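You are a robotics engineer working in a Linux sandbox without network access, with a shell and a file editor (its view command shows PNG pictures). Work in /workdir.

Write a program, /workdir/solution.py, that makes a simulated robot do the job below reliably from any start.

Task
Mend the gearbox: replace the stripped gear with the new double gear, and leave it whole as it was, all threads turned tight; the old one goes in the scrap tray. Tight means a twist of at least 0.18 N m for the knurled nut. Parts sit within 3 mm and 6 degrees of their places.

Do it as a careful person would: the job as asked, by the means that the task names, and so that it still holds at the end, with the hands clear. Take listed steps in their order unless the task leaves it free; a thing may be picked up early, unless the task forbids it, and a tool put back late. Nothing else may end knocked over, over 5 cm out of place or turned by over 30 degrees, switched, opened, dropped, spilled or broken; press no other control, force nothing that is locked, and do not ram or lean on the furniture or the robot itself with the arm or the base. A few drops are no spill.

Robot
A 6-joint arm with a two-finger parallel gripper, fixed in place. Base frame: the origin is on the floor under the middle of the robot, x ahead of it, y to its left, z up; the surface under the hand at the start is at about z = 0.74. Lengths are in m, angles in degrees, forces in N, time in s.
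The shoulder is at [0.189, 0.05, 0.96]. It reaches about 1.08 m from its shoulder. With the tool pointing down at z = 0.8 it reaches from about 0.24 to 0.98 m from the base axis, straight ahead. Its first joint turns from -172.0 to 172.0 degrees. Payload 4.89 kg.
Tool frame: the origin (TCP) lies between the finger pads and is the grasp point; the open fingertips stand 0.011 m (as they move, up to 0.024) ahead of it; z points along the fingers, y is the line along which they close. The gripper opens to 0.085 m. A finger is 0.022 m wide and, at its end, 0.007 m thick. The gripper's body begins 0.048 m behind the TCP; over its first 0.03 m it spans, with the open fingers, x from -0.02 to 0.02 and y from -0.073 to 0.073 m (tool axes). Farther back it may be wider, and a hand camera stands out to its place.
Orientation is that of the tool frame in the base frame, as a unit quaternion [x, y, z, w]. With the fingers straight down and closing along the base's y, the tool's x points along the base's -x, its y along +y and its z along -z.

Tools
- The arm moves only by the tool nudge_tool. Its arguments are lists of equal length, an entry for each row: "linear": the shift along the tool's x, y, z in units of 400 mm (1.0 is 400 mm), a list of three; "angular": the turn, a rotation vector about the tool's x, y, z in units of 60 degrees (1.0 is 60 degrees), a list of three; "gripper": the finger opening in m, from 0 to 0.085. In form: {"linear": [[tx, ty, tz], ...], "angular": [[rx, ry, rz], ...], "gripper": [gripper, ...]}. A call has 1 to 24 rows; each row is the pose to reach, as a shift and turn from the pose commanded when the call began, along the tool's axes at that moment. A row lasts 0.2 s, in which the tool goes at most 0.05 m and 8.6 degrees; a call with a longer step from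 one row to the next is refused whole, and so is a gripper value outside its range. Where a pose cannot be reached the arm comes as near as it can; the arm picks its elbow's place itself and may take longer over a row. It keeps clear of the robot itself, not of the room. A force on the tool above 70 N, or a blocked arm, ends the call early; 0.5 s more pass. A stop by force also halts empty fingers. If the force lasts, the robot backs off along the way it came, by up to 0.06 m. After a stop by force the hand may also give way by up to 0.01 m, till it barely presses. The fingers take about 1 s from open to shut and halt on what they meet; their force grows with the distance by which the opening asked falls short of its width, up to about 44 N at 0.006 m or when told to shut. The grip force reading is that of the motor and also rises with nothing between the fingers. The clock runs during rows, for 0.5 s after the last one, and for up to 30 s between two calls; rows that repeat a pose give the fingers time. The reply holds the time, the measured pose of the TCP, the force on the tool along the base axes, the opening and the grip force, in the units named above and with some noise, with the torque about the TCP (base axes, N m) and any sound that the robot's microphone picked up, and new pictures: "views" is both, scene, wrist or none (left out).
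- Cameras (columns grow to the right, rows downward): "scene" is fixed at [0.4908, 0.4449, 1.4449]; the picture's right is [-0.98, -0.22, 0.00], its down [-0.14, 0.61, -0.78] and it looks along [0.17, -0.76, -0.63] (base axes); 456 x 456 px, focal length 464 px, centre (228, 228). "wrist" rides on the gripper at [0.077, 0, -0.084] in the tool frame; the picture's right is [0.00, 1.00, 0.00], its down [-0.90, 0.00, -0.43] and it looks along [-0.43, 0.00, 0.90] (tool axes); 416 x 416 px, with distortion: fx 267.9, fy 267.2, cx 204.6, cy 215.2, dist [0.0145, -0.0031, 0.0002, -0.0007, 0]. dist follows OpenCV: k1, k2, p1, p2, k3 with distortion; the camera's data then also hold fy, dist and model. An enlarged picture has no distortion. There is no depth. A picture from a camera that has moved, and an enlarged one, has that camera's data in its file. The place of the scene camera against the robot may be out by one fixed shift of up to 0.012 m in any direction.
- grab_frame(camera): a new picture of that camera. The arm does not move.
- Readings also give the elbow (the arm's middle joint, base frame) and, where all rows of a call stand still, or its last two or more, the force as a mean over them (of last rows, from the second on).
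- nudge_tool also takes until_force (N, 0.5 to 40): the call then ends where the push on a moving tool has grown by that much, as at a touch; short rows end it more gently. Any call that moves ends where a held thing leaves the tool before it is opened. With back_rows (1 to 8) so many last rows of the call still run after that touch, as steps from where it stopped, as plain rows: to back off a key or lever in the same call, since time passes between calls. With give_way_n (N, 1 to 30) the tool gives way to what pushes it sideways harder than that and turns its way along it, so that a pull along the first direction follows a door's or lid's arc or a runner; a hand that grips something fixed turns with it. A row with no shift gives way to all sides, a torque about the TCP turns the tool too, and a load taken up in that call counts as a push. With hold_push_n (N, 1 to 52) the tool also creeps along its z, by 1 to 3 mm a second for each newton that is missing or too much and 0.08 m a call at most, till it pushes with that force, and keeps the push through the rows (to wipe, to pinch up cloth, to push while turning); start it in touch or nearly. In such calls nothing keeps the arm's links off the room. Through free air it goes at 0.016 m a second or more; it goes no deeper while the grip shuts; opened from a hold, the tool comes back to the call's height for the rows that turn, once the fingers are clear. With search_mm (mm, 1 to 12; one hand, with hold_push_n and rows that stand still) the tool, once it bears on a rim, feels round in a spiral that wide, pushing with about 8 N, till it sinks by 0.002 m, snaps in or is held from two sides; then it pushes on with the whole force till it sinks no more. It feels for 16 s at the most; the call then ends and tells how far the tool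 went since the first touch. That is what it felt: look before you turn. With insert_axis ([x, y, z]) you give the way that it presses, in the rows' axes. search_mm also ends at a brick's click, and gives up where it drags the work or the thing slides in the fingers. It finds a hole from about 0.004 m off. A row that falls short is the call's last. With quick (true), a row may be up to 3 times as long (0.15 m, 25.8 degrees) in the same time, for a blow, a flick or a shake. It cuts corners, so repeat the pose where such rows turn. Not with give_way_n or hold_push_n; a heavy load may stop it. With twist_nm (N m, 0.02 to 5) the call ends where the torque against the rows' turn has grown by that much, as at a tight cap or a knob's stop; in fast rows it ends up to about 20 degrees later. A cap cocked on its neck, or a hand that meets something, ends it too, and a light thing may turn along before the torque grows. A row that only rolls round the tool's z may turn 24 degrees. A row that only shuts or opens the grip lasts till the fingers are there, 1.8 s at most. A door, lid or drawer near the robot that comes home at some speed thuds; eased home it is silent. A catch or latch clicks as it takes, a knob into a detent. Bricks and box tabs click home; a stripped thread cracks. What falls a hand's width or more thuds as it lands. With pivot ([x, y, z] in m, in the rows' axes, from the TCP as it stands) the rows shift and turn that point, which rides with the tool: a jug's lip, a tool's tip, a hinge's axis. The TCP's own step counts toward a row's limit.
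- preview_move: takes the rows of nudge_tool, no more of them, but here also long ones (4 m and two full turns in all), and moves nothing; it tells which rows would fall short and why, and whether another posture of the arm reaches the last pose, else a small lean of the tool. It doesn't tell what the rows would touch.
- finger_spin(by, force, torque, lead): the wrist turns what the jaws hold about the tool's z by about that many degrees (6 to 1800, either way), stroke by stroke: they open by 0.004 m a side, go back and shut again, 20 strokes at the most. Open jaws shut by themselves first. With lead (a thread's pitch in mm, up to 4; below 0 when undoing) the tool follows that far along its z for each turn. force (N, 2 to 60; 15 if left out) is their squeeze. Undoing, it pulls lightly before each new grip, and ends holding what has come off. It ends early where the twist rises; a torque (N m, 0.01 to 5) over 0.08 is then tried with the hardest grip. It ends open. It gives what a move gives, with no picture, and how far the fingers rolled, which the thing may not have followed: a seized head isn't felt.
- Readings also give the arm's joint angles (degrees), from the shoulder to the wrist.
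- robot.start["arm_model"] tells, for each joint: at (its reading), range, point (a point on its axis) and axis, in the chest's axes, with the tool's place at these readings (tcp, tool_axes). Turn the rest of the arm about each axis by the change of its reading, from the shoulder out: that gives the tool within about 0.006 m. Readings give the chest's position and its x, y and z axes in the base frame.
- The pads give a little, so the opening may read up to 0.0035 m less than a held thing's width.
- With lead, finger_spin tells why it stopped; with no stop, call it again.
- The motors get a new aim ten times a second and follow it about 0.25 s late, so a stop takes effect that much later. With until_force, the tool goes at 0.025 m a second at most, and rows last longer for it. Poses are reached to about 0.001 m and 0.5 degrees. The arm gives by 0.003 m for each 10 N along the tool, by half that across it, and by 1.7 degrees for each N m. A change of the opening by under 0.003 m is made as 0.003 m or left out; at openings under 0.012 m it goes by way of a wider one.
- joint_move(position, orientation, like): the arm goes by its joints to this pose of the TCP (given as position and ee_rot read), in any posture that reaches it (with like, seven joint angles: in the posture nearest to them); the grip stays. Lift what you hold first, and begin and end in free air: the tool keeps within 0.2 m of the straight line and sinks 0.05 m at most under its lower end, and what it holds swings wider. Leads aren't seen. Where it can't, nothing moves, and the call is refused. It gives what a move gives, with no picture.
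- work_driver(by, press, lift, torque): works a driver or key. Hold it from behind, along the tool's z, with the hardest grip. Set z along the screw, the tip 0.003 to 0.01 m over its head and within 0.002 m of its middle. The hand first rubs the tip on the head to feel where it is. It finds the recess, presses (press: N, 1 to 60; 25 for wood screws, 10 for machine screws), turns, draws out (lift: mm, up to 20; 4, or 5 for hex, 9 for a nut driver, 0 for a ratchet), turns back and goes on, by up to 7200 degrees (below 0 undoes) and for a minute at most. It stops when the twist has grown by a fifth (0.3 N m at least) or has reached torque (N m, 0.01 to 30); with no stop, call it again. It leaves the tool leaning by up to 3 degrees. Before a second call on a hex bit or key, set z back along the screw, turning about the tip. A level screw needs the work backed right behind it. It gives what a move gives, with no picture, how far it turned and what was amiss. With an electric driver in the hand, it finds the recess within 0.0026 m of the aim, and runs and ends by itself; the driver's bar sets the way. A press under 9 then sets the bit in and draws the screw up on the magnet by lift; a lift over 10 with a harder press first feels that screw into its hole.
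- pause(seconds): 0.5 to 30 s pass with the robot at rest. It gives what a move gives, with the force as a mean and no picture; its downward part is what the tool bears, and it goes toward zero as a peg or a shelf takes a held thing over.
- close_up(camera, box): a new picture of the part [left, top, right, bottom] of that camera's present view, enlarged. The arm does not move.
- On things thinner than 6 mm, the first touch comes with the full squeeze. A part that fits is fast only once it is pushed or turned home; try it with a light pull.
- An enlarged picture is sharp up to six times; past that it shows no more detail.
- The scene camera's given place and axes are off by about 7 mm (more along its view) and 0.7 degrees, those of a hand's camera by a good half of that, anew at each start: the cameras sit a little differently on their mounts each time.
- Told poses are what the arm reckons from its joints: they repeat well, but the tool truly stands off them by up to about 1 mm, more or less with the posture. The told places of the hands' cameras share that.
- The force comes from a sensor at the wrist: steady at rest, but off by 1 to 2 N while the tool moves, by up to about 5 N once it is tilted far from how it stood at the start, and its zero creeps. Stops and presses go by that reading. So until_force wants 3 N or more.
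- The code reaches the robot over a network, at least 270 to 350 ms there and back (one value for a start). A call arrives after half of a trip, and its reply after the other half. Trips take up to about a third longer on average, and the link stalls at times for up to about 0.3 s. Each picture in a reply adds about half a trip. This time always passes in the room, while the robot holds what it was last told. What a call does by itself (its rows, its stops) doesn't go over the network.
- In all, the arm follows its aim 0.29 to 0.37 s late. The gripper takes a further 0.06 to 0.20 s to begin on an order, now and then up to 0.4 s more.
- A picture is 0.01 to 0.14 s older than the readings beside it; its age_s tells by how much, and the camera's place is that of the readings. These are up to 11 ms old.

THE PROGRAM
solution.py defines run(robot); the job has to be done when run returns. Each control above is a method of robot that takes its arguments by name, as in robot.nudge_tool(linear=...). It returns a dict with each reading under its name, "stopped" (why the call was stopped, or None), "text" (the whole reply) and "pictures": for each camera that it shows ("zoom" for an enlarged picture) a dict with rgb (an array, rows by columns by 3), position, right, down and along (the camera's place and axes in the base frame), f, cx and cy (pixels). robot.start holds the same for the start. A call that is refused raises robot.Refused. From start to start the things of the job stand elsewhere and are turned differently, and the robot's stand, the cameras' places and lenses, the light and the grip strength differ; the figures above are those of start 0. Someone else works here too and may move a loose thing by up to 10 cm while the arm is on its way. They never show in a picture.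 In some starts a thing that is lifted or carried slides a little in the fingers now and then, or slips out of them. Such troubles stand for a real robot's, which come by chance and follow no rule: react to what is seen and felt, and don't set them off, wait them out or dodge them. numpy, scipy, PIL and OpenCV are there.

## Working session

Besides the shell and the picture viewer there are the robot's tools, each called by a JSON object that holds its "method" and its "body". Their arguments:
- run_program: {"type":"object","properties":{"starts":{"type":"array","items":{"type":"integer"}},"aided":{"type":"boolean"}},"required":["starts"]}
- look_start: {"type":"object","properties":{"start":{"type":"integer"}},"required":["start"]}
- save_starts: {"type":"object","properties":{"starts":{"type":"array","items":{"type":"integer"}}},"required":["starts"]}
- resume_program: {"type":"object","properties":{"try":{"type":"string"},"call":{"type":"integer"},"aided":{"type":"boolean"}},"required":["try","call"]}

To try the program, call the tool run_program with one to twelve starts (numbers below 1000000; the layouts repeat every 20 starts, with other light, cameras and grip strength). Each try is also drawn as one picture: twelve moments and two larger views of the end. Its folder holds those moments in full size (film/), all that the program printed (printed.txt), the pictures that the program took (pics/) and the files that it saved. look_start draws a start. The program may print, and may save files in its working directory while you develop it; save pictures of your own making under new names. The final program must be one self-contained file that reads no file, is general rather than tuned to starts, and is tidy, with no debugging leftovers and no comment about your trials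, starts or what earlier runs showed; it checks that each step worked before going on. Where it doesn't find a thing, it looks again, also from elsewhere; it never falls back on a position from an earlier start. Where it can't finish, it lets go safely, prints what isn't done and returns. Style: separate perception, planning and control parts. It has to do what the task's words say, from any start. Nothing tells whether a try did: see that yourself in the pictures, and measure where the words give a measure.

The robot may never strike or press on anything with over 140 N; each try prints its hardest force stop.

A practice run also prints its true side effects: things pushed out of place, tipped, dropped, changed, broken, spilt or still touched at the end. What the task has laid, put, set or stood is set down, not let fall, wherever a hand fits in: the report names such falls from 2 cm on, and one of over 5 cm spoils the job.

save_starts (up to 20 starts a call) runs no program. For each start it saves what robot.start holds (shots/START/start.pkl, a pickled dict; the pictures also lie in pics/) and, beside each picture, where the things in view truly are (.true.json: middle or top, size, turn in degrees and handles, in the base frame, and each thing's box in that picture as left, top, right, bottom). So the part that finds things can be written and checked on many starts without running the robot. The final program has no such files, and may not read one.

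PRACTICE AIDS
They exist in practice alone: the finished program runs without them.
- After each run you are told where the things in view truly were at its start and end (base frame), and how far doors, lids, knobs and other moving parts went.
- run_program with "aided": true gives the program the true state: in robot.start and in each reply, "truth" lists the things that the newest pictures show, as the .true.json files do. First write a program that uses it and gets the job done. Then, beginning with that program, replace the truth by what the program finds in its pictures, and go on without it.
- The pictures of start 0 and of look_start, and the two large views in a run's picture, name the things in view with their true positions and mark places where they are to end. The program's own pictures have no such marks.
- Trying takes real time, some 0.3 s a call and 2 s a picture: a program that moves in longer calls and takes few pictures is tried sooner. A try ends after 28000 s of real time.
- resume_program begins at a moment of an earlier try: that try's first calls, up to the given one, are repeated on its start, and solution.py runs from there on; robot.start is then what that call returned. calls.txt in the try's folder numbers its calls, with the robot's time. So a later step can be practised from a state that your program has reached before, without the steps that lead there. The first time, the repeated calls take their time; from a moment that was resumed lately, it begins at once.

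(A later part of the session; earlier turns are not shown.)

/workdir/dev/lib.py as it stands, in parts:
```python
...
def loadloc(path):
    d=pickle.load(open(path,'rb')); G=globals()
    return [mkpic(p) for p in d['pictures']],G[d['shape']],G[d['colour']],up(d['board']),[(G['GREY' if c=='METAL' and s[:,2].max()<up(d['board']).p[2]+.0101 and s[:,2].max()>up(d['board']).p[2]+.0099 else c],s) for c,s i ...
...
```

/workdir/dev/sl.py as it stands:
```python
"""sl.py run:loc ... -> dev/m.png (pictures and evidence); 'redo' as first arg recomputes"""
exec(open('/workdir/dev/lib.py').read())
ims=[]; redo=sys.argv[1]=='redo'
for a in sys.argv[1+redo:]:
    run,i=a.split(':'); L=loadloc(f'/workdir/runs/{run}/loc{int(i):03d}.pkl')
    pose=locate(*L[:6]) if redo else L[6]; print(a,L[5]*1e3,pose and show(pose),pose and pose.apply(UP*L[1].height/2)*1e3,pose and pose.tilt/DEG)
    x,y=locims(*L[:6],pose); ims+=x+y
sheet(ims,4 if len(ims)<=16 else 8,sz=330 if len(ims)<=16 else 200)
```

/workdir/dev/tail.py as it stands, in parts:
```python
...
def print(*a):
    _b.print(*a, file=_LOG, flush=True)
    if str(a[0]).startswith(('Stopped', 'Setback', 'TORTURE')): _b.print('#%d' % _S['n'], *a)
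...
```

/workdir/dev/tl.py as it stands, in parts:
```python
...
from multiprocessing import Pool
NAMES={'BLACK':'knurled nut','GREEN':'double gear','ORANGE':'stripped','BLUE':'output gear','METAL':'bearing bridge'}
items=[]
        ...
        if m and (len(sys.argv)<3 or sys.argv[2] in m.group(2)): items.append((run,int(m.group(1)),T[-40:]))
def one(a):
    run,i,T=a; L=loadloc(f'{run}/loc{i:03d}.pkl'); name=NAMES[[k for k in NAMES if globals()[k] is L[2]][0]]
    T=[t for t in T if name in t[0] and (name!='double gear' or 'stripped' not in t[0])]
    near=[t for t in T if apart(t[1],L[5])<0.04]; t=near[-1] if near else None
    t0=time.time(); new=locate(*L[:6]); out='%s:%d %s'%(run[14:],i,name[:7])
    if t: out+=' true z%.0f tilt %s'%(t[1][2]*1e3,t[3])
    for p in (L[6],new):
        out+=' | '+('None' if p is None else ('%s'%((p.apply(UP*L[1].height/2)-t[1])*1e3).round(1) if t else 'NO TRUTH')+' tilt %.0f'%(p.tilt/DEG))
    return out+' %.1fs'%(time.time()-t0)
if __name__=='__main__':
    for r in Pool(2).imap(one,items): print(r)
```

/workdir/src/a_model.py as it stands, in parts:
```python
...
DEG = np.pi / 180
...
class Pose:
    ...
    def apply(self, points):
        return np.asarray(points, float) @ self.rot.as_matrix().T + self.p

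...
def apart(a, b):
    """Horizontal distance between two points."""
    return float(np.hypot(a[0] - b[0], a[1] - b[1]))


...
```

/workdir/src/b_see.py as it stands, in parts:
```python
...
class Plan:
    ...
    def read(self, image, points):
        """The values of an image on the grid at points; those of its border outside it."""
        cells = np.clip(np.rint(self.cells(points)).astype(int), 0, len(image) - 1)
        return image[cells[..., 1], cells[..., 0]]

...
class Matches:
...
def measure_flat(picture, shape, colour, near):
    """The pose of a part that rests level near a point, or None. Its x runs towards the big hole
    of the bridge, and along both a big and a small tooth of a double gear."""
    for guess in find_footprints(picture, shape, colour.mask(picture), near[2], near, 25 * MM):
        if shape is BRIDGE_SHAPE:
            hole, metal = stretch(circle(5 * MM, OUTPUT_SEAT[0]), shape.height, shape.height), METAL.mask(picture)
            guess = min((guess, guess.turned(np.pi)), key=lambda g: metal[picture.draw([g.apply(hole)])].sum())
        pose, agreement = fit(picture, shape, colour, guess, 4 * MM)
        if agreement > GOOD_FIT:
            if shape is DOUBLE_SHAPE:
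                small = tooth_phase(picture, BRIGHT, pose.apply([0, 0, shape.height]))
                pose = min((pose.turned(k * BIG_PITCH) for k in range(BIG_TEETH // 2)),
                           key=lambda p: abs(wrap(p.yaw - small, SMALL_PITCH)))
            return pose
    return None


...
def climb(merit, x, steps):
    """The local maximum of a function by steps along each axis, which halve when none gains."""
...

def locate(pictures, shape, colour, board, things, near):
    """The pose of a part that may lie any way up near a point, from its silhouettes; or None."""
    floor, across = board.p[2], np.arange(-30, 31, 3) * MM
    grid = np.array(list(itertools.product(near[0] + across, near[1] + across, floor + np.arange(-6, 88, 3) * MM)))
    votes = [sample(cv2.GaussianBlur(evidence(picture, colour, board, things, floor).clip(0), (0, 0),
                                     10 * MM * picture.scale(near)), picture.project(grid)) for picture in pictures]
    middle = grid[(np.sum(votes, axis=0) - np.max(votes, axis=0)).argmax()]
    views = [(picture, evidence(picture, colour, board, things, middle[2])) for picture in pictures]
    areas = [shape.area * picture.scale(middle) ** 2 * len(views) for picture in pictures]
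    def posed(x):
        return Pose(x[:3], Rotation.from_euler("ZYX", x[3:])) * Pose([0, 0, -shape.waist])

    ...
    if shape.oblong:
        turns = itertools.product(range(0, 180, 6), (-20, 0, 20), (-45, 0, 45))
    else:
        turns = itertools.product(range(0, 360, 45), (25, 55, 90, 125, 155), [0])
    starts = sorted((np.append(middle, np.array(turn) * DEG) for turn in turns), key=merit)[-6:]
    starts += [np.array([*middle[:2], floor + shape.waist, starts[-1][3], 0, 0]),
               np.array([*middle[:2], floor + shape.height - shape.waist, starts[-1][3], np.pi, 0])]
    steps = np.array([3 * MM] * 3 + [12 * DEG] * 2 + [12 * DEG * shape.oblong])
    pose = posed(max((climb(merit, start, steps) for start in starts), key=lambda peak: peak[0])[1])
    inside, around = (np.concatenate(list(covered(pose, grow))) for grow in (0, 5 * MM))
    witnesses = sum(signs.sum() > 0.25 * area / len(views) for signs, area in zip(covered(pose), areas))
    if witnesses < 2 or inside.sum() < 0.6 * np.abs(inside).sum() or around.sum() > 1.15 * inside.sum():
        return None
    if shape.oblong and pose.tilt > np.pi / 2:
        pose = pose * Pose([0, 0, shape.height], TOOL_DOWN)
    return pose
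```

```bash
cd /workdir && python3 dev/sl.py 021_start53:1 021_start53:4 && cat dev/lib.py | head -80; cat /tmp/tl_after.txt | head -100
```

```text
021_start53:1 [ 661.   -591.    759.53] [ 659.48 -591.39  766.6 ] yaw -168.00 tilt [6.1 1.3] [ 660.22 -591.23  759.64] 173.74999999999994
021_start53:4 [ 730.67 -593.56  760.53] [ 733.81 -593.25  769.17] yaw 12.00 tilt [-31.94  -6.79] [ 729.91 -594.08  763.42] 145.25
import json,sys,time
exec(open('/workdir/src/a_model.py').read()+open('/workdir/src/b_see.py').read())
np.set_printoptions(precision=2,suppress=True,linewidth=200)
def load(path):
    d=json.load(open(path[:-4]+'.json')); d['rgb']=cv2.imread(path)[...,::-1].copy(); return d
CAM=Pose([.077,0,-.0845],Rotation.from_matrix(np.array([[0,1,0],[-.9026,0,-.4305],[-.4305,0,.9026]]).T))
def pic(path,mount=Pose(),opening=.085):
    s=load(path); tool=told_camera(s)*CAM.inv(); p=Picture(s,mount,[tool.apply(h) for h in hand_solids(opening)]); p.tool=tool; return p
def overlay(p,shape,pose,hid=(),k=2):
    im=p.rgb.copy(); im[~p.clear]=im[~p.clear]*.7+[70,0,70]; im=cv2.resize(im,None,fx=k,fy=k,interpolation=cv2.INTER_CUBIC).clip(0,255).astype(np.uint8)
    for e,c in zip(visible_edges(p,shape,pose,hid),[(255,0,0),(255,255,0)]):
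        for u in p.project(pose.apply(e[:,:3])): cv2.circle(im,tuple(np.rint((u+.5)*k-.5).astype(int)),1,c,-1)
    return im[...,::-1]
def sheet(ims,n,path='/workdir/dev/m.png',sz=None):
    ims=[cv2.resize(i,(sz,sz),interpolation=cv2.INTER_AREA) if sz else i for i in ims]
    while len(ims)%n: ims.append(np.zeros_like(ims[0]))
    cv2.imwrite(path,np.vstack([np.hstack(ims[i:i+n]) for i in range(0,len(ims),n)]))
def show(pose,ref=Pose()):
    q=ref.inv()*pose; z=q.rot.apply(UP); return '%s yaw %.2f tilt %s'%(q.p*1e3,q.yaw/DEG,z[:2]/DEG)
import pickle
def loadfit(path):
    d=pickle.load(open(path,'rb')); p=Picture.__new__(Picture); p.rgb=d['rgb'].astype(np.float32)
    p.hsv=cv2.cvtColor(cv2.GaussianBlur(p.rgb,(0,0),0.7)/255,cv2.COLOR_RGB2HSV); p.focal=d['f']; p.centre=d['c']; p.told=Pose(*d['told']); p.camera=Pose(*d['cam']); p.clear=d['clear']
    p.tool=Pose(*d['tool']); p.opening=d['opening']; p.shape=globals()[d['shape']]; p.colour=globals()[d['colour']]; p.guess=Pose(*d['guess']); p.pose=Pose(*d['pose']); p.q=d['q']; p.plays=d['plays']; p.board_z=d['board_z']; p.name=d['shape']
    return p
def mkpic(d):
    p=Picture.__new__(Picture); p.rgb=d['rgb'].astype(np.float32)
    p.hsv=cv2.cvtColor(cv2.GaussianBlur(p.rgb,(0,0),0.7)/255,cv2.COLOR_RGB2HSV); p.focal=d['f']; p.centre=d['c']; p.told=Pose(*d['told']); p.camera=Pose(*d['cam']); p.clear=d['clear']; return p
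def up(p): return None if p is None else Pose(p[0], Rotation.from_quat(p[1]))
def loadloc(path):
    d=pickle.load(open(path,'rb')); G=globals()
    return [mkpic(p) for p in d['pictures']],G[d['shape']],G[d['colour']],up(d['board']),[(G['GREY' if c=='METAL' and s[:,2].max()<up(d['board']).p[2]+.0101 and s[:,2].max()>up(d['board']).p[2]+.0099 else c],s) for c,s in d['things']],d['near'],up(d['pose'])
def locims(pics,shape,colour,board,things,near,pose):
    a,b=[],[]
    for p in pics:
        im=p.rgb.clip(0,255).astype(np.uint8)[...,::-1].copy(); s=evidence(p,colour,board,things,board.p[2]+.012)
        e=np.zeros_like(im)+128; e[s>0]=255; e[s<0]=0
        if pose:
            m=p.draw([pose.apply(x) for x in shape.bulk]).astype(np.uint8)
            for i in (im,e): cv2.drawContours(i,cv2.findContours(m,cv2.RETR_LIST,cv2.CHAIN_APPROX_NONE)[0],-1,(0,0,255),1)
        a.append(im); b.append(e)
    while len(a)<4: a.append(a[0]*0); b.append(a[0]*0)
    return a,b
015_start13:1 double  true z798 tilt 0 | [ 0.3 -0.5 -0.4] tilt 1 | [ 0.5 -0.3 -1.4] tilt 4 1.2s
015_start3:1 bearing true z754 tilt 0 | [-0.1  1.8  0.2] tilt 1 | [-0.1  1.4 -0. ] tilt 1 4.0s
015_start4:1 knurled true z757 tilt 0 | [-66.   30.2   7.1] tilt 100 | [-0.2  0.3  0.1] tilt 0 1.2s
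016_start0:1 knurled true z757 tilt 0 | [ 0.   1.8 -0.2] tilt 1 | [ 0.   1.8 -0.2] tilt 1 1.2s
016_start0:2 double  true z760 tilt 0 | [-0.3  1.  -0.4] tilt 0 | [-0.1  1.  -0.4] tilt 0 1.5s
016_start0:3 output  true z763 tilt 0 | [-0.6  1.8 -0.4] tilt 0 | [-0.6  1.8 -0.4] tilt 0 1.6s
016_start1:1 knurled true z757 tilt 0 | [-0.8 -1.  -0. ] tilt 0 | [-0.8 -1.  -0. ] tilt 0 1.3s
016_start1:2 knurled true z757 tilt 180 | [-1.4  0.2  0.4] tilt 179 | [-1.4  0.2  0.4] tilt 179 1.2s
016_start1:3 knurled true z757 tilt 180 | [-1.  -0.8  0.2] tilt 180 | [-1.  -0.8  0.2] tilt 180 1.0s
016_start1:4 knurled true z757 tilt 180 | [-0.9 -0.4  0.2] tilt 180 | [-0.9 -0.4  0.2] tilt 180 1.1s
016_start10:1 strippe true z764 tilt 0 | [-0.6 -0.6 -0.2] tilt 7 | [-0.1 -0.5 -0.9] tilt 6 1.3s
016_start10:2 output  true z788 tilt 0 | [ -0.1   0.6 -25.3] tilt 0 | [  0.    0.6 -25.4] tilt 0 1.6s
016_start11:1 strippe true z764 tilt 0 | [-0.2 -1.3  0.7] tilt 8 | [-0.1 -1.2 -0.4] tilt 7 1.3s
016_start11:2 double  true z778 tilt 53 | [ 1.4 -0.2  0.6] tilt 55 | [ 1.5 -0.   1. ] tilt 54 1.1s
016_start11:3 double  true z760 tilt 0 | [ 0.7 -0.5  0.1] tilt 0 | [ 0.8 -0.5  0.1] tilt 0 1.6s
016_start11:4 bearing true z754 tilt 0 | [ 1.  -0.6  1.8] tilt 7 | [ 1.  -0.   0.3] tilt 1 4.4s
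016_start15:1 strippe true z764 tilt 0 | [ 0.5 -4.7 -1.5] tilt 5 | [ 0.1 -4.8 -2.4] tilt 5 1.3s
016_start15:2 strippe true z764 tilt 0 | [-0.6 -4.3 -1.2] tilt 6 | [-0.2 -4.  -1.7] tilt 5 1.4s
016_start15:3 strippe true z764 tilt 0 | [ 0.4 -2.  -1.4] tilt 7 | [ 0.4 -2.2 -1.4] tilt 7 1.2s
016_start15:4 strippe true z764 tilt 0 | [ 1.1 -0.7 -1. ] tilt 6 | [ 1.1 -0.7 -1.7] tilt 6 1.3s
016_start15:5 double  true z760 tilt 0 | [ 0.2 -0.7 -0.4] tilt 0 | [ 0.2 -0.9 -0.4] tilt 0 1.4s
016_start16:1 output  true z763 tilt 0 | [-0.4  1.2 -0.4] tilt 0 | [-0.2  1.2 -0.4] tilt 0 1.4s
016_start16:2 output  true z763 tilt 0 | [-0.1  1.  -0.4] tilt 0 | [-0.1  0.8 -0.2] tilt 0 1.5s
016_start2:1 knurled true z757 tilt 180 | [-1.6  0.6  0. ] tilt 179 | [-1.6  0.4 -0.1] tilt 178 1.1s
016_start2:2 knurled true z757 tilt 180 | [-1.6  0.6 -0.4] tilt 180 | [-1.6  0.4 -0.4] tilt 180 1.1s
016_start2:3 knurled true z763 tilt 147 | [-0.8  4.  -5.9] tilt 6 | [-1.5  1.2 -0.3] tilt 146 1.8s
016_start2:4 knurled true z763 tilt 147 | [-0.6  4.  -5.9] tilt 7 | [-1.3  1.  -0.4] tilt 144 2.0s
016_start2:5 knurled true z763 tilt 147 | [-0.8  4.1 -5.9] tilt 6 | [-1.4  1.3 -0.3] tilt 146 1.9s
016_start2:6 knurled true z763 tilt 147 | [-0.7  3.8 -5.9] tilt 6 | [-1.4  1.2 -0.3] tilt 146 1.4s
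016_start2:7 knurled true z763 tilt 147 | [-0.7  4.  -5.9] tilt 6 | [-1.3  1.2 -0.3] tilt 147 1.4s
016_start2:8 knurled true z763 tilt 147 | [-0.8  4.  -5.9] tilt 6 | [-1.5  1.2 -0.5] tilt 147 1.6s
016_start2:9 knurled true z763 tilt 147 | [-0.5  3.9 -5.9] tilt 7 | [-1.4  1.3 -0.7] tilt 148 1.5s
016_start5:1 knurled true z757 tilt 180 | [ 0.5 -0.2 -0.4] tilt 179 | [ 0.5 -0.1 -0.4] tilt 178 1.1s
016_start5:2 output  true z763 tilt 0 | [ 0.1  0.1 -0.3] tilt 0 | [-0.   0.1 -0.5] tilt 0 1.6s
016_start5:3 output  true z763 tilt 0 | [ 0.   0.1 -0.3] tilt 1 | [ 0.   0.2 -0.6] tilt 0 1.6s
016_start5:4 output  true z763 tilt 0 | [-0.3 -0.5 -0.5] tilt 1 | [-0.3 -0.5 -0.6] tilt 0 1.7s
016_start5:5 knurled true z757 tilt 0 | [ 0.7  0.4 -0.6] tilt 1 | [ 0.7  0.4 -0.6] tilt 1 1.3s
016_start5:6 knurled true z763 tilt 90 | [-0.3 -0.1 -0.5] tilt 92 | [-0.2 -0.1 -0.5] tilt 92 1.2s
016_start5:7 knurled true z757 tilt 0 | [-0.4 -0.5 -0.8] tilt 0 | [-0.4 -0.5 -0.8] tilt 0 1.4s
016_start6:1 knurled true z757 tilt 180 | [ 0.  -0.2  0. ] tilt 180 | [ 0.  -0.2  0. ] tilt 180 1.2s
016_start6:2 bearing true z754 tilt 0 | [ 0.  -0.2 -0.1] tilt 0 | [ 0.2 -0.4 -0.2] tilt 0 4.2s
016_start6:3 output  true z763 tilt 0 | [-0.2 -0.6 -0. ] tilt 0 | [-0.2 -0.6 -0. ] tilt 0 1.7s
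016_start6:4 output  true z763 tilt 0 | [ 0.1 -1.  -0. ] tilt 0 | [ 0.1 -1.  -0. ] tilt 0 1.8s
016_start6:5 bearing | NO TRUTH tilt 0 | NO TRUTH tilt 0 4.3s
016_start6:6 bearing | NO TRUTH tilt 0 | NO TRUTH tilt 0 4.5s
016_start6:7 bearing | NO TRUTH tilt 0 | NO TRUTH tilt 0 4.5s
016_start6:8 bearing | NO TRUTH tilt 0 | NO TRUTH tilt 1 4.5s
016_start6:9 bearing | NO TRUTH tilt 0 | NO TRUTH tilt 0 4.5s
016_start6:10 bearing | NO TRUTH tilt 0 | NO TRUTH tilt 0 4.0s
016_start6:11 bearing | NO TRUTH tilt 0 | NO TRUTH tilt 0 4.1s
016_start6:12 bearing | NO TRUTH tilt 0 | NO TRUTH tilt 0 4.6s
016_start6:13 bearing | NO TRUTH tilt 0 | NO TRUTH tilt 0 4.4s
016_start6:14 bearing | NO TRUTH tilt 0 | NO TRUTH tilt 0 4.3s
016_start6:15 bearing | NO TRUTH tilt 0 | NO TRUTH tilt 0 5.2s
016_start6:16 bearing | NO TRUTH tilt 0 | NO TRUTH tilt 0 4.5s
016_start7:1 knurled true z831 tilt 0 | [-0.5 -1.1 -0.8] tilt 2 | [-0.3 -1.  -1. ] tilt 0 1.4s
016_start8:1 double  true z760 tilt 0 | [ 0.2  0.5 -0.6] tilt 0 | [ 0.2  0.5 -0.6] tilt 0 1.3s
016_start8:2 double  true z760 tilt 0 | [-0.3  1.1 -0.6] tilt 0 | [-0.3  1.1 -0.6] tilt 0 1.2s
016_start8:3 double  true z779 tilt 58 | [-0.9  0.  -1.3] tilt 58 | [-0.9  0.  -1.3] tilt 58 1.4s
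016_start8:4 double  true z760 tilt 0 | [-0.1  1.3 -0.8] tilt 0 | [-0.1  1.1 -0.6] tilt 0 1.1s
017_start1:1 bearing true z779 tilt 0 | [ -1.   -0.6 -24.9] tilt 0 | [ -1.   -0.6 -24.9] tilt 0 3.9s
017_start1:2 knurled true z782 tilt 0 | [ -1.3  -0.7 -24.9] tilt 1 | [ -1.3  -0.7 -24.9] tilt 1 1.1s
017_start12:1 bearing true z848 tilt 1 | None | [ 75.6 -20.7 -89.7] tilt 18 8.2s
017_start12:2 bearing true z754 tilt 0 | [ 0.6 -1.4  4. ] tilt 18 | [ 0.8 -0.5  0.5] tilt 0 4.0s
017_start12:3 bearing true z754 tilt 0 | [ 0.9 -0.1  1.1] tilt 2 | [ 0.7 -0.1  0.7] tilt 1 4.3s
017_start12:4 bearing true z754 tilt 0 | [ 1.5 -0.6  0.3] tilt 1 | [ 1.5 -0.8  0.3] tilt 1 3.9s
017_start12:5 bearing true z754 tilt 0 | [ 1.4 -0.7  0.7] tilt 2 | [ 1.6 -0.3  0.3] tilt 1 4.2s
017_start12:6 bearing true z754 tilt 0 | [ 1.4 -0.5  0.7] tilt 0 | [ 1.6 -0.5  0.5] tilt 0 3.8s
017_start12:7 bearing true z754 tilt 0 | [ 1.1 -0.1  1.1] tilt 1 | [ 1.1 -0.5  0.7] tilt 2 2.7s
017_start12:8 bearing true z754 tilt 0 | [ 0.8 -0.1  2.6] tilt 10 | [ 1.  -0.5  0.3] tilt 1 8.2s
017_start12:9 bearing true z754 tilt 0 | [-2.6  6.3  3.2] tilt 14 | [ 1.5 -0.7  0.3] tilt 1 5.3s
017_start12:10 bearing true z754 tilt 0 | [ 1.6 -0.9  1.4] tilt 1 | [ 1.6 -0.9  0.3] tilt 1 6.2s
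017_start12:11 bearing true z778 tilt 0 | [  0.3  -0.4 -22.8] tilt 5 | [  0.3   0.2 -23.7] tilt 1 5.6s
017_start13:1 bearing true z846 tilt 0 | [ 58.8   3.1 -85.9] tilt 25 | [ 58.6   2.7 -90.8] tilt 2 4.1s
017_start13:2 bearing true z846 tilt 0 | [ 58.6   2.3 -86.7] tilt 21 | [ 58.2   2.7 -89.9] tilt 6 3.9s
017_start13:3 bearing true z756 tilt 1 | [-0.6 -1.2  1.4] tilt 13 | [ 0.3 -1.2  0.5] tilt 4 4.7s
017_start13:4 bearing true z754 tilt 0 | [-1.2 -1.7  1.4] tilt 6 | [-0.4 -1.5  0.2] tilt 0 4.4s
017_start13:5 bearing true z754 tilt 0 | [-1.1 -0.9  1.6] tilt 7 | [-0.5 -1.3  0.4] tilt 1 4.8s
017_start13:6 bearing true z754 tilt 0 | [-1.2 -1.7  1.9] tilt 9 | [-0.5 -0.9  0.4] tilt 1 4.6s
017_start13:7 bearing true z754 tilt 0 | [-1.1 -1.1  1.9] tilt 7 | [-0.6 -1.5  0.7] tilt 1 4.7s
017_start13:8 bearing true z754 tilt 0 | [-1.5 -1.9  1.9] tilt 9 | [-0.5 -1.3  0.4] tilt 1 4.1s
017_start13:9 bearing true z754 tilt 0 | [-0.8 -0.   1.3] tilt 6 | [ 0.3 -0.4  0.1] tilt 1 4.4s
017_start13:10 bearing true z754 tilt 0 | [ 0.1 -1.   0.4] tilt 1 | [ 0.3 -0.8  0.1] tilt 0 4.0s
017_start13:11 bearing true z754 tilt 0 | [-0.1 -0.4  1.2] tilt 6 | [ 0.2 -1.1  0.4] tilt 0 4.4s
017_start13:12 bearing true z754 tilt 0 | [-0.  -1.1  3.9] tilt 18 | [ 0.4 -1.1  0.2] tilt 0 4.5s
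017_start17:1 knurled true z831 tilt 0 | [ 0.9  0.7 -0.8] tilt 0 | [ 0.8  0.7 -0.8] tilt 2 1.1s
017_start17:2 knurled true z757 tilt 0 | [ 1.7  1.1 -0.2] tilt 2 | [1.7 1.1 0. ] tilt 2 1.0s
017_start18:1 knurled true z757 tilt 0 | [-1.4  0.2 -0.4] tilt 1 | [-1.4  0.2 -0.4] tilt 1 1.1s
017_start18:2 knurled true z792 tilt 0 | [-1.8 -0.2 -0.4] tilt 0 | [-1.9 -0.1 -0.6] tilt 0 1.2s
017_start18:3 knurled true z757 tilt 0 | [-1.2  0.5 -0.6] tilt 0 | [-1.4  0.5 -0.6] tilt 0 1.0s
017_start2:1 bearing true z763 tilt 6 | [-1.7  0.7  0.6] tilt 6 | [-1.7  0.9  0.1] tilt 6 4.9s
017_start2:2 bearing true z754 tilt 180 | [-0.8  0.3  0.6] tilt 5 | [-1.   0.3  0.6] tilt 4 3.2s
017_start2:3 bearing true z754 tilt 180 | [-0.8  0.5  0.6] tilt 5 | [-1.   0.3 -0.3] tilt 1 3.8s
017_start2:4 bearing true z754 tilt 180 | [-1.   0.2  0.6] tilt 5 | [-1.   0.  -0.1] tilt 1 3.6s
017_start2:5 bearing true z754 tilt 180 | [-1.6 -0.1  1.2] tilt 7 | [-1.   0.3  0.3] tilt 1 3.1s
017_start2:6 bearing true z754 tilt 180 | [-1.2  0.   0.6] tilt 5 | [-0.7  0.4 -0.5] tilt 0 4.0s
017_start2:7 bearing true z754 tilt 180 | [-1.2 -0.1  0.6] tilt 5 | [-0.8  0.2 -0.5] tilt 0 2.8s
017_start2:8 bearing true z754 tilt 180 | [-0.8  0.4  0.6] tilt 5 | [-0.8  0.4 -0.5] tilt 0 3.2s
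017_start2:9 bearing true z754 tilt 180 | [-1.   0.1  0.6] tilt 5 | [-0.8  0.4  0.3] tilt 3 2.8s
017_start2:10 bearing true z754 tilt 180 | [-0.9  0.3  0.6] tilt 5 | [-1.2  0.1  0.3] tilt 3 2.6s
```

View /workdir/dev/m.png

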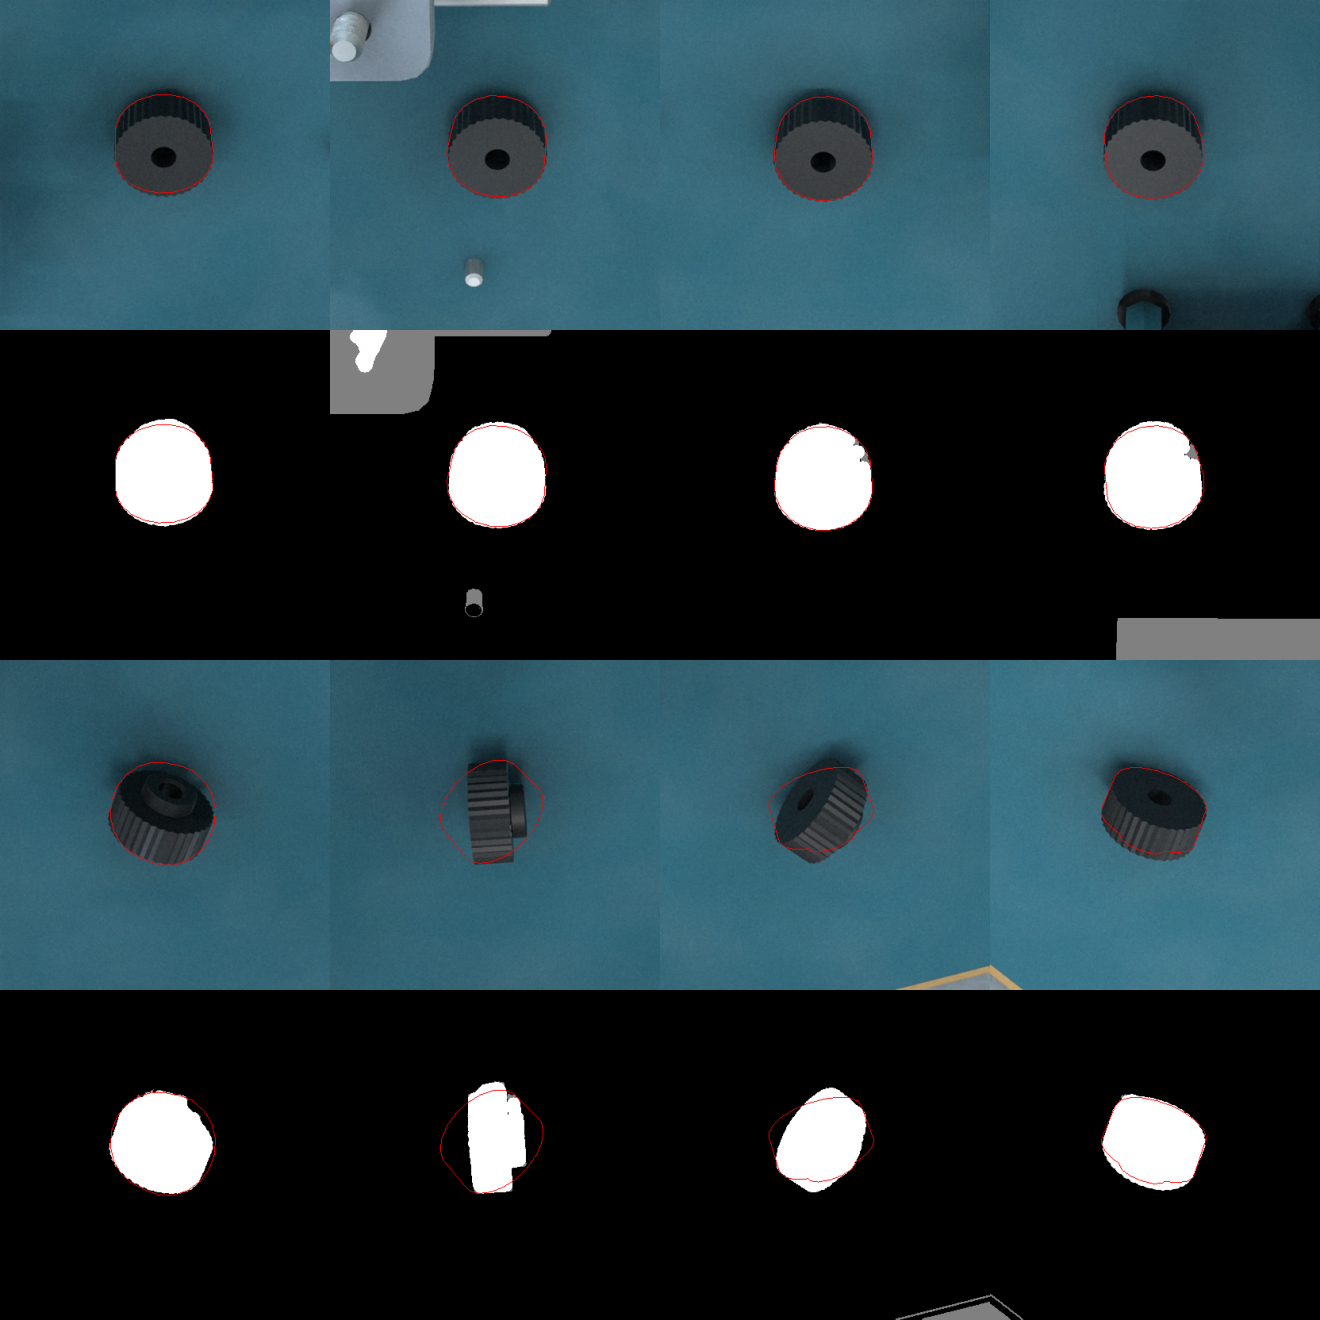

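```bash
cd /workdir && cat > dev/t16.py <<'EOF'
"""merits of resting poses against the free optimum"""
src=open('/workdir/dev/tl.py').read().split('def one(a)')[0]
exec(src)
code=open('/workdir/src/b_see.py').read()
code=code[code.index('def locate('):]
code=code[:code.index("    pose = posed(max(")]+'''
    free = max((climb(merit, start, steps) for start in starts), key=lambda peak: peak[0])
    def resting(yaw, tilt):
        x = np.array([*middle[:2], 0, yaw, tilt, 0])
        x[2] = floor - posed(x).apply(shape.corners)[:, 2].min()
        return x
    out=[]
    for tilt in (0,90,180):
        x=max((resting(yaw,tilt*DEG) for yaw in np.arange(0,360,30 if tilt==90 else 360)*DEG),key=merit)
        a=climb(merit,x,steps*[1,1,0,1,0,0]); b=climb(merit,a[1],steps)
        out.append('%d: %.3f -> %.3f (t%.0f)'%(tilt,a[0],b[0],posed(b[1]).tilt/DEG))
    return 'free %.3f t%.0f | '%(free[0],posed(free[1]).tilt/DEG)+' | '.join(out)
'''
exec(code)
def one(a):
    run,i,T=a; L=loadloc(f'{run}/loc{i:03d}.pkl'); name=NAMES[[k for k in NAMES if globals()[k] is L[2]][0]]
    if name=='bearing bridge': return None
    T=[t for t in T if name in t[0] and (name!='double gear' or 'stripped' not in t[0])]
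    near=[t for t in T if apart(t[1],L[5])<0.04]; t=near[-1] if near else None
    out='%s:%d %s'%(run[14:],i,name[:7])
    if t: out+=' true z%.0f tilt %s'%(t[1][2]*1e3,t[3])
    return out.ljust(46)+locate(*L[:6])
if __name__=='__main__':
    for r in Pool(2).imap(one,items):
        if r: print(r)
EOF
time python3 dev/t16.py '0[12][0-9]_start*' NUT 2>&1 | tail -120
```

```text
015_start4:1 knurled true z757 tilt 0         free 1.030 t0 | 0: 1.000 -> 1.030 (t0) | 90: 0.732 -> 0.753 (t85) | 180: 0.956 -> 1.018 (t173)
016_start0:1 knurled true z757 tilt 0         free 1.022 t1 | 0: 1.009 -> 1.022 (t1) | 90: 0.755 -> 0.780 (t90) | 180: 0.848 -> 1.001 (t170)
016_start1:1 knurled true z757 tilt 0         free 1.104 t0 | 0: 1.080 -> 1.105 (t0) | 90: 0.775 -> 0.799 (t90) | 180: 1.004 -> 1.078 (t170)
016_start1:2 knurled true z757 tilt 180       free 0.925 t179 | 0: 0.748 -> 0.781 (t0) | 90: 0.553 -> 0.581 (t90) | 180: 0.919 -> 0.925 (t180)
016_start1:3 knurled true z757 tilt 180       free 1.061 t180 | 0: 0.844 -> 0.900 (t0) | 90: 0.587 -> 0.623 (t90) | 180: 1.049 -> 1.060 (t180)
016_start1:4 knurled true z757 tilt 180       free 1.056 t180 | 0: 0.844 -> 0.899 (t0) | 90: 0.588 -> 0.623 (t90) | 180: 1.049 -> 1.055 (t180)
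016_start2:1 knurled true z757 tilt 180       free 1.048 t178 | 0: 0.854 -> 0.904 (t0) | 90: 0.596 -> 0.630 (t90) | 180: 1.046 -> 1.047 (t179)
016_start2:2 knurled true z757 tilt 180       free 1.021 t180 | 0: 0.835 -> 0.873 (t0) | 90: 0.590 -> 0.817 (t89) | 180: 1.014 -> 1.021 (t180)
016_start2:3 knurled true z763 tilt 147       free 0.563 t146 | 0: 0.511 -> 0.515 (t7) | 90: 0.437 -> 0.459 (t79) | 180: 0.407 -> 0.511 (t159)
016_start2:4 knurled true z763 tilt 147       free 0.551 t144 | 0: 0.499 -> 0.504 (t3) | 90: 0.430 -> 0.452 (t79) | 180: 0.396 -> 0.550 (t147)
016_start2:5 knurled true z763 tilt 147       free 0.556 t146 | 0: 0.503 -> 0.507 (t5) | 90: 0.439 -> 0.456 (t79) | 180: 0.400 -> 0.556 (t146)
016_start2:6 knurled true z763 tilt 147       free 0.563 t146 | 0: 0.510 -> 0.513 (t0) | 90: 0.441 -> 0.463 (t80) | 180: 0.407 -> 0.563 (t146)
016_start2:7 knurled true z763 tilt 147       free 0.554 t147 | 0: 0.503 -> 0.512 (t15) | 90: 0.439 -> 0.454 (t81) | 180: 0.396 -> 0.554 (t147)
016_start2:8 knurled true z763 tilt 147       free 0.566 t147 | 0: 0.514 -> 0.518 (t7) | 90: 0.437 -> 0.458 (t80) | 180: 0.415 -> 0.522 (t156)
016_start2:9 knurled true z763 tilt 147       free 0.549 t148 | 0: 0.501 -> 0.505 (t5) | 90: 0.427 -> 0.446 (t80) | 180: 0.402 -> 0.549 (t148)
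016_start5:1 knurled true z757 tilt 180       free 1.057 t178 | 0: 0.834 -> 0.904 (t0) | 90: 0.564 -> 0.605 (t90) | 180: 1.052 -> 1.056 (t180)
016_start5:5 knurled true z757 tilt 0         free 1.108 t1 | 0: 1.093 -> 1.110 (t0) | 90: 0.777 -> 0.805 (t90) | 180: 1.020 -> 1.080 (t173)
016_start5:6 knurled true z763 tilt 90        free 0.866 t92 | 0: 0.652 -> 0.737 (t23) | 90: 0.860 -> 0.866 (t92) | 180: 0.486 -> 0.729 (t149)
016_start5:7 knurled true z757 tilt 0         free 1.103 t0 | 0: 1.077 -> 1.104 (t0) | 90: 0.780 -> 0.816 (t90) | 180: 1.006 -> 1.079 (t173)
016_start6:1 knurled true z757 tilt 180       free 1.053 t180 | 0: 0.824 -> 0.885 (t0) | 90: 0.571 -> 0.606 (t90) | 180: 1.038 -> 1.054 (t180)
016_start7:1 knurled true z831 tilt 0         free 0.970 t0 | 0: -0.024 -> 0.074 (t62) | 90: 0.088 -> 0.089 (t88) | 180: -0.041 -> 0.077 (t117)
017_start1:2 knurled true z782 tilt 0         free 1.109 t1 | 0: 1.091 -> 1.108 (t0) | 90: 0.780 -> 0.804 (t90) | 180: 0.997 -> 1.076 (t175)
017_start17:1 knurled true z831 tilt 0        free 1.089 t2 | 0: 0.283 -> 0.299 (t13) | 90: 0.291 -> 0.300 (t96) | 180: 0.242 -> 0.268 (t164)
017_start17:2 knurled true z757 tilt 0        free 1.058 t2 | 0: 1.056 -> 1.058 (t3) | 90: 0.785 -> 0.809 (t90) | 180: 0.898 -> 1.025 (t167)
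017_start18:1 knurled true z757 tilt 0        free 1.038 t1 | 0: 1.020 -> 1.039 (t0) | 90: 0.757 -> 0.784 (t90) | 180: 0.908 -> 1.020 (t171)
017_start18:2 knurled true z792 tilt 0        free 0.800 t0 | 0: 0.251 -> 0.800 (t0) | 90: 0.261 -> 0.667 (t86) | 180: 0.208 -> 0.235 (t167)
017_start18:3 knurled true z757 tilt 0        free 1.092 t0 | 0: 1.057 -> 1.092 (t0) | 90: 0.759 -> 0.786 (t90) | 180: 1.024 -> 1.078 (t175)
017_start3:6 knurled true z757 tilt 0         free 1.111 t1 | 0: 1.086 -> 1.110 (t0) | 90: 0.765 -> 0.793 (t90) | 180: 1.003 -> 1.084 (t172)
017_start5:1 knurled true z792 tilt 0         free 0.794 t2 | 0: 0.291 -> 0.794 (t3) | 90: 0.330 -> 0.793 (t0) | 180: 0.218 -> 0.783 (t180)
017_start6:1 knurled true z757 tilt 180       free 1.026 t180 | 0: 0.862 -> 0.895 (t0) | 90: 0.634 -> 0.660 (t111) | 180: 1.021 -> 1.024 (t177)
017_start6:2 knurled true z757 tilt 0         free 1.099 t0 | 0: 1.064 -> 1.099 (t0) | 90: 0.752 -> 0.782 (t90) | 180: 0.995 -> 1.081 (t172)
017_start6:3 knurled true z763 tilt 90        free 0.749 t89 | 0: 0.493 -> 0.602 (t35) | 90: 0.697 -> 0.708 (t92) | 180: 0.334 -> 0.602 (t146)
017_start6:4 knurled true z757 tilt 0         free 1.048 t0 | 0: 1.024 -> 1.048 (t0) | 90: 0.744 -> 0.773 (t90) | 180: 0.926 -> 1.030 (t170)
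018_start27:1 knurled                         free 1.069 t0 | 0: 1.060 -> 1.069 (t1) | 90: 0.774 -> 0.799 (t90) | 180: 0.929 -> 1.044 (t169)
019_start32:1 knurled                         free 1.107 t0 | 0: 1.077 -> 1.107 (t0) | 90: 0.765 -> 0.793 (t90) | 180: 1.008 -> 1.083 (t171)
019_start42:1 knurled                         free -0.073 t180 | 0: -0.092 -> -0.089 (t7) | 90: -0.127 -> -0.125 (t88) | 180: -0.076 -> -0.073 (t180)
019_start42:2 knurled                         free -0.152 t64 | 0: -0.304 -> -0.153 (t64) | 90: -0.184 -> -0.179 (t93) | 180: -0.330 -> -0.157 (t114)
019_start42:3 knurled                         free 0.621 t8 | 0: 0.558 -> 0.621 (t7) | 90: 0.542 -> 0.550 (t93) | 180: 0.492 -> 0.566 (t153)
019_start42:4 knurled                         free 0.402 t2 | 0: 0.289 -> 0.296 (t4) | 90: 0.267 -> 0.391 (t179) | 180: 0.251 -> 0.277 (t167)
019_start42:5 knurled                         free -0.167 t65 | 0: -0.313 -> -0.172 (t69) | 90: -0.180 -> -0.178 (t91) | 180: -0.334 -> -0.334 (t178)
019_start42:6 knurled                         free -0.143 t63 | 0: -0.293 -> -0.144 (t64) | 90: -0.157 -> 0.037 (t84) | 180: -0.320 -> -0.150 (t114)
019_start42:7 knurled                         free 0.167 t94 | 0: 0.135 -> 0.161 (t24) | 90: 0.135 -> 0.167 (t92) | 180: 0.139 -> 0.153 (t155)
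019_start42:8 knurled                         free 0.059 t55 | 0: 0.052 -> 0.058 (t18) | 90: 0.051 -> 0.058 (t82) | 180: 0.046 -> 0.050 (t156)
019_start42:9 knurled                         free 0.561 t14 | 0: 0.548 -> 0.555 (t6) | 90: 0.510 -> 0.514 (t89) | 180: 0.505 -> 0.531 (t165)
019_start42:10 knurled                        free 0.495 t25 | 0: 0.480 -> 0.487 (t4) | 90: 0.447 -> 0.461 (t102) | 180: 0.441 -> 0.465 (t167)
019_start42:11 knurled                        free 0.070 t6 | 0: 0.068 -> 0.069 (t1) | 90: 0.066 -> 0.068 (t98) | 180: -0.119 -> -0.113 (t180)
019_start42:12 knurled                        free 0.283 t39 | 0: 0.260 -> 0.263 (t3) | 90: 0.266 -> 0.277 (t102) | 180: 0.225 -> 0.240 (t170)
019_start42:13 knurled                        free 0.545 t9 | 0: 0.537 -> 0.545 (t4) | 90: 0.504 -> 0.509 (t87) | 180: 0.495 -> 0.522 (t165)
019_start42:14 knurled                        free 0.611 t7 | 0: 0.559 -> 0.583 (t24) | 90: 0.496 -> 0.516 (t75) | 180: 0.493 -> 0.567 (t153)
019_start42:15 knurled                        free 0.628 t1 | 0: 0.580 -> 0.593 (t8) | 90: 0.545 -> 0.549 (t88) | 180: 0.526 -> 0.576 (t164)
019_start42:16 knurled                        free 0.710 t8 | 0: 0.637 -> 0.710 (t1) | 90: 0.580 -> 0.597 (t79) | 180: 0.570 -> 0.700 (t168)
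019_start42:17 knurled                        free 0.546 t18 | 0: 0.533 -> 0.538 (t1) | 90: 0.497 -> 0.500 (t84) | 180: 0.491 -> 0.518 (t165)
019_start42:18 knurled                        free 0.620 t0 | 0: 0.587 -> 0.613 (t18) | 90: 0.501 -> 0.511 (t76) | 180: 0.524 -> 0.595 (t153)
019_start42:19 knurled                        free 0.707 t0 | 0: 0.653 -> 0.675 (t15) | 90: 0.586 -> 0.613 (t106) | 180: 0.585 -> 0.696 (t180)
019_start42:20 knurled                        free -0.644 t57 | 0: -1.027 -> -0.647 (t60) | 90: -0.806 -> -0.663 (t120) | 180: -0.996 -> -0.992 (t177)
019_start42:21 knurled                        free 0.565 t154 | 0: 0.558 -> 0.567 (t8) | 90: 0.522 -> 0.526 (t86) | 180: 0.515 -> 0.543 (t164)
020_start42:1 knurled                         free 1.097 t2 | 0: 1.097 -> 1.097 (t1) | 90: 0.816 -> 0.844 (t90) | 180: 0.940 -> 1.060 (t173)
021_start53:1 knurled                         free 1.098 t174 | 0: 1.048 -> 1.088 (t0) | 90: 0.745 -> 0.776 (t90) | 180: 1.034 -> 1.098 (t173)
021_start53:2 knurled                         free 0.857 t90 | 0: 0.632 -> 0.698 (t36) | 90: 0.809 -> 0.834 (t90) | 180: 0.477 -> 0.693 (t147)
021_start53:3 knurled                         free 1.057 t175 | 0: 1.015 -> 1.052 (t0) | 90: 0.728 -> 0.759 (t90) | 180: 0.982 -> 1.058 (t174)
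021_start53:4 knurled                         free 0.711 t145 | 0: 0.627 -> 0.710 (t28) | 90: 0.776 -> 0.799 (t86) | 180: 0.470 -> 0.711 (t146)
021_start53:5 knurled                         free 1.067 t173 | 0: 1.027 -> 1.064 (t0) | 90: 0.732 -> 0.762 (t90) | 180: 0.996 -> 1.068 (t174)
021_start53:6 knurled                         free 0.823 t90 | 0: 0.601 -> 0.676 (t35) | 90: 0.793 -> 0.822 (t90) | 180: 0.445 -> 0.682 (t146)
021_start53:7 knurled                         free 1.064 t174 | 0: 1.028 -> 1.063 (t0) | 90: 0.733 -> 0.763 (t90) | 180: 0.983 -> 1.062 (t174)
real	0m56.689s
user	1m47.190s
sys	0m3.512s
```

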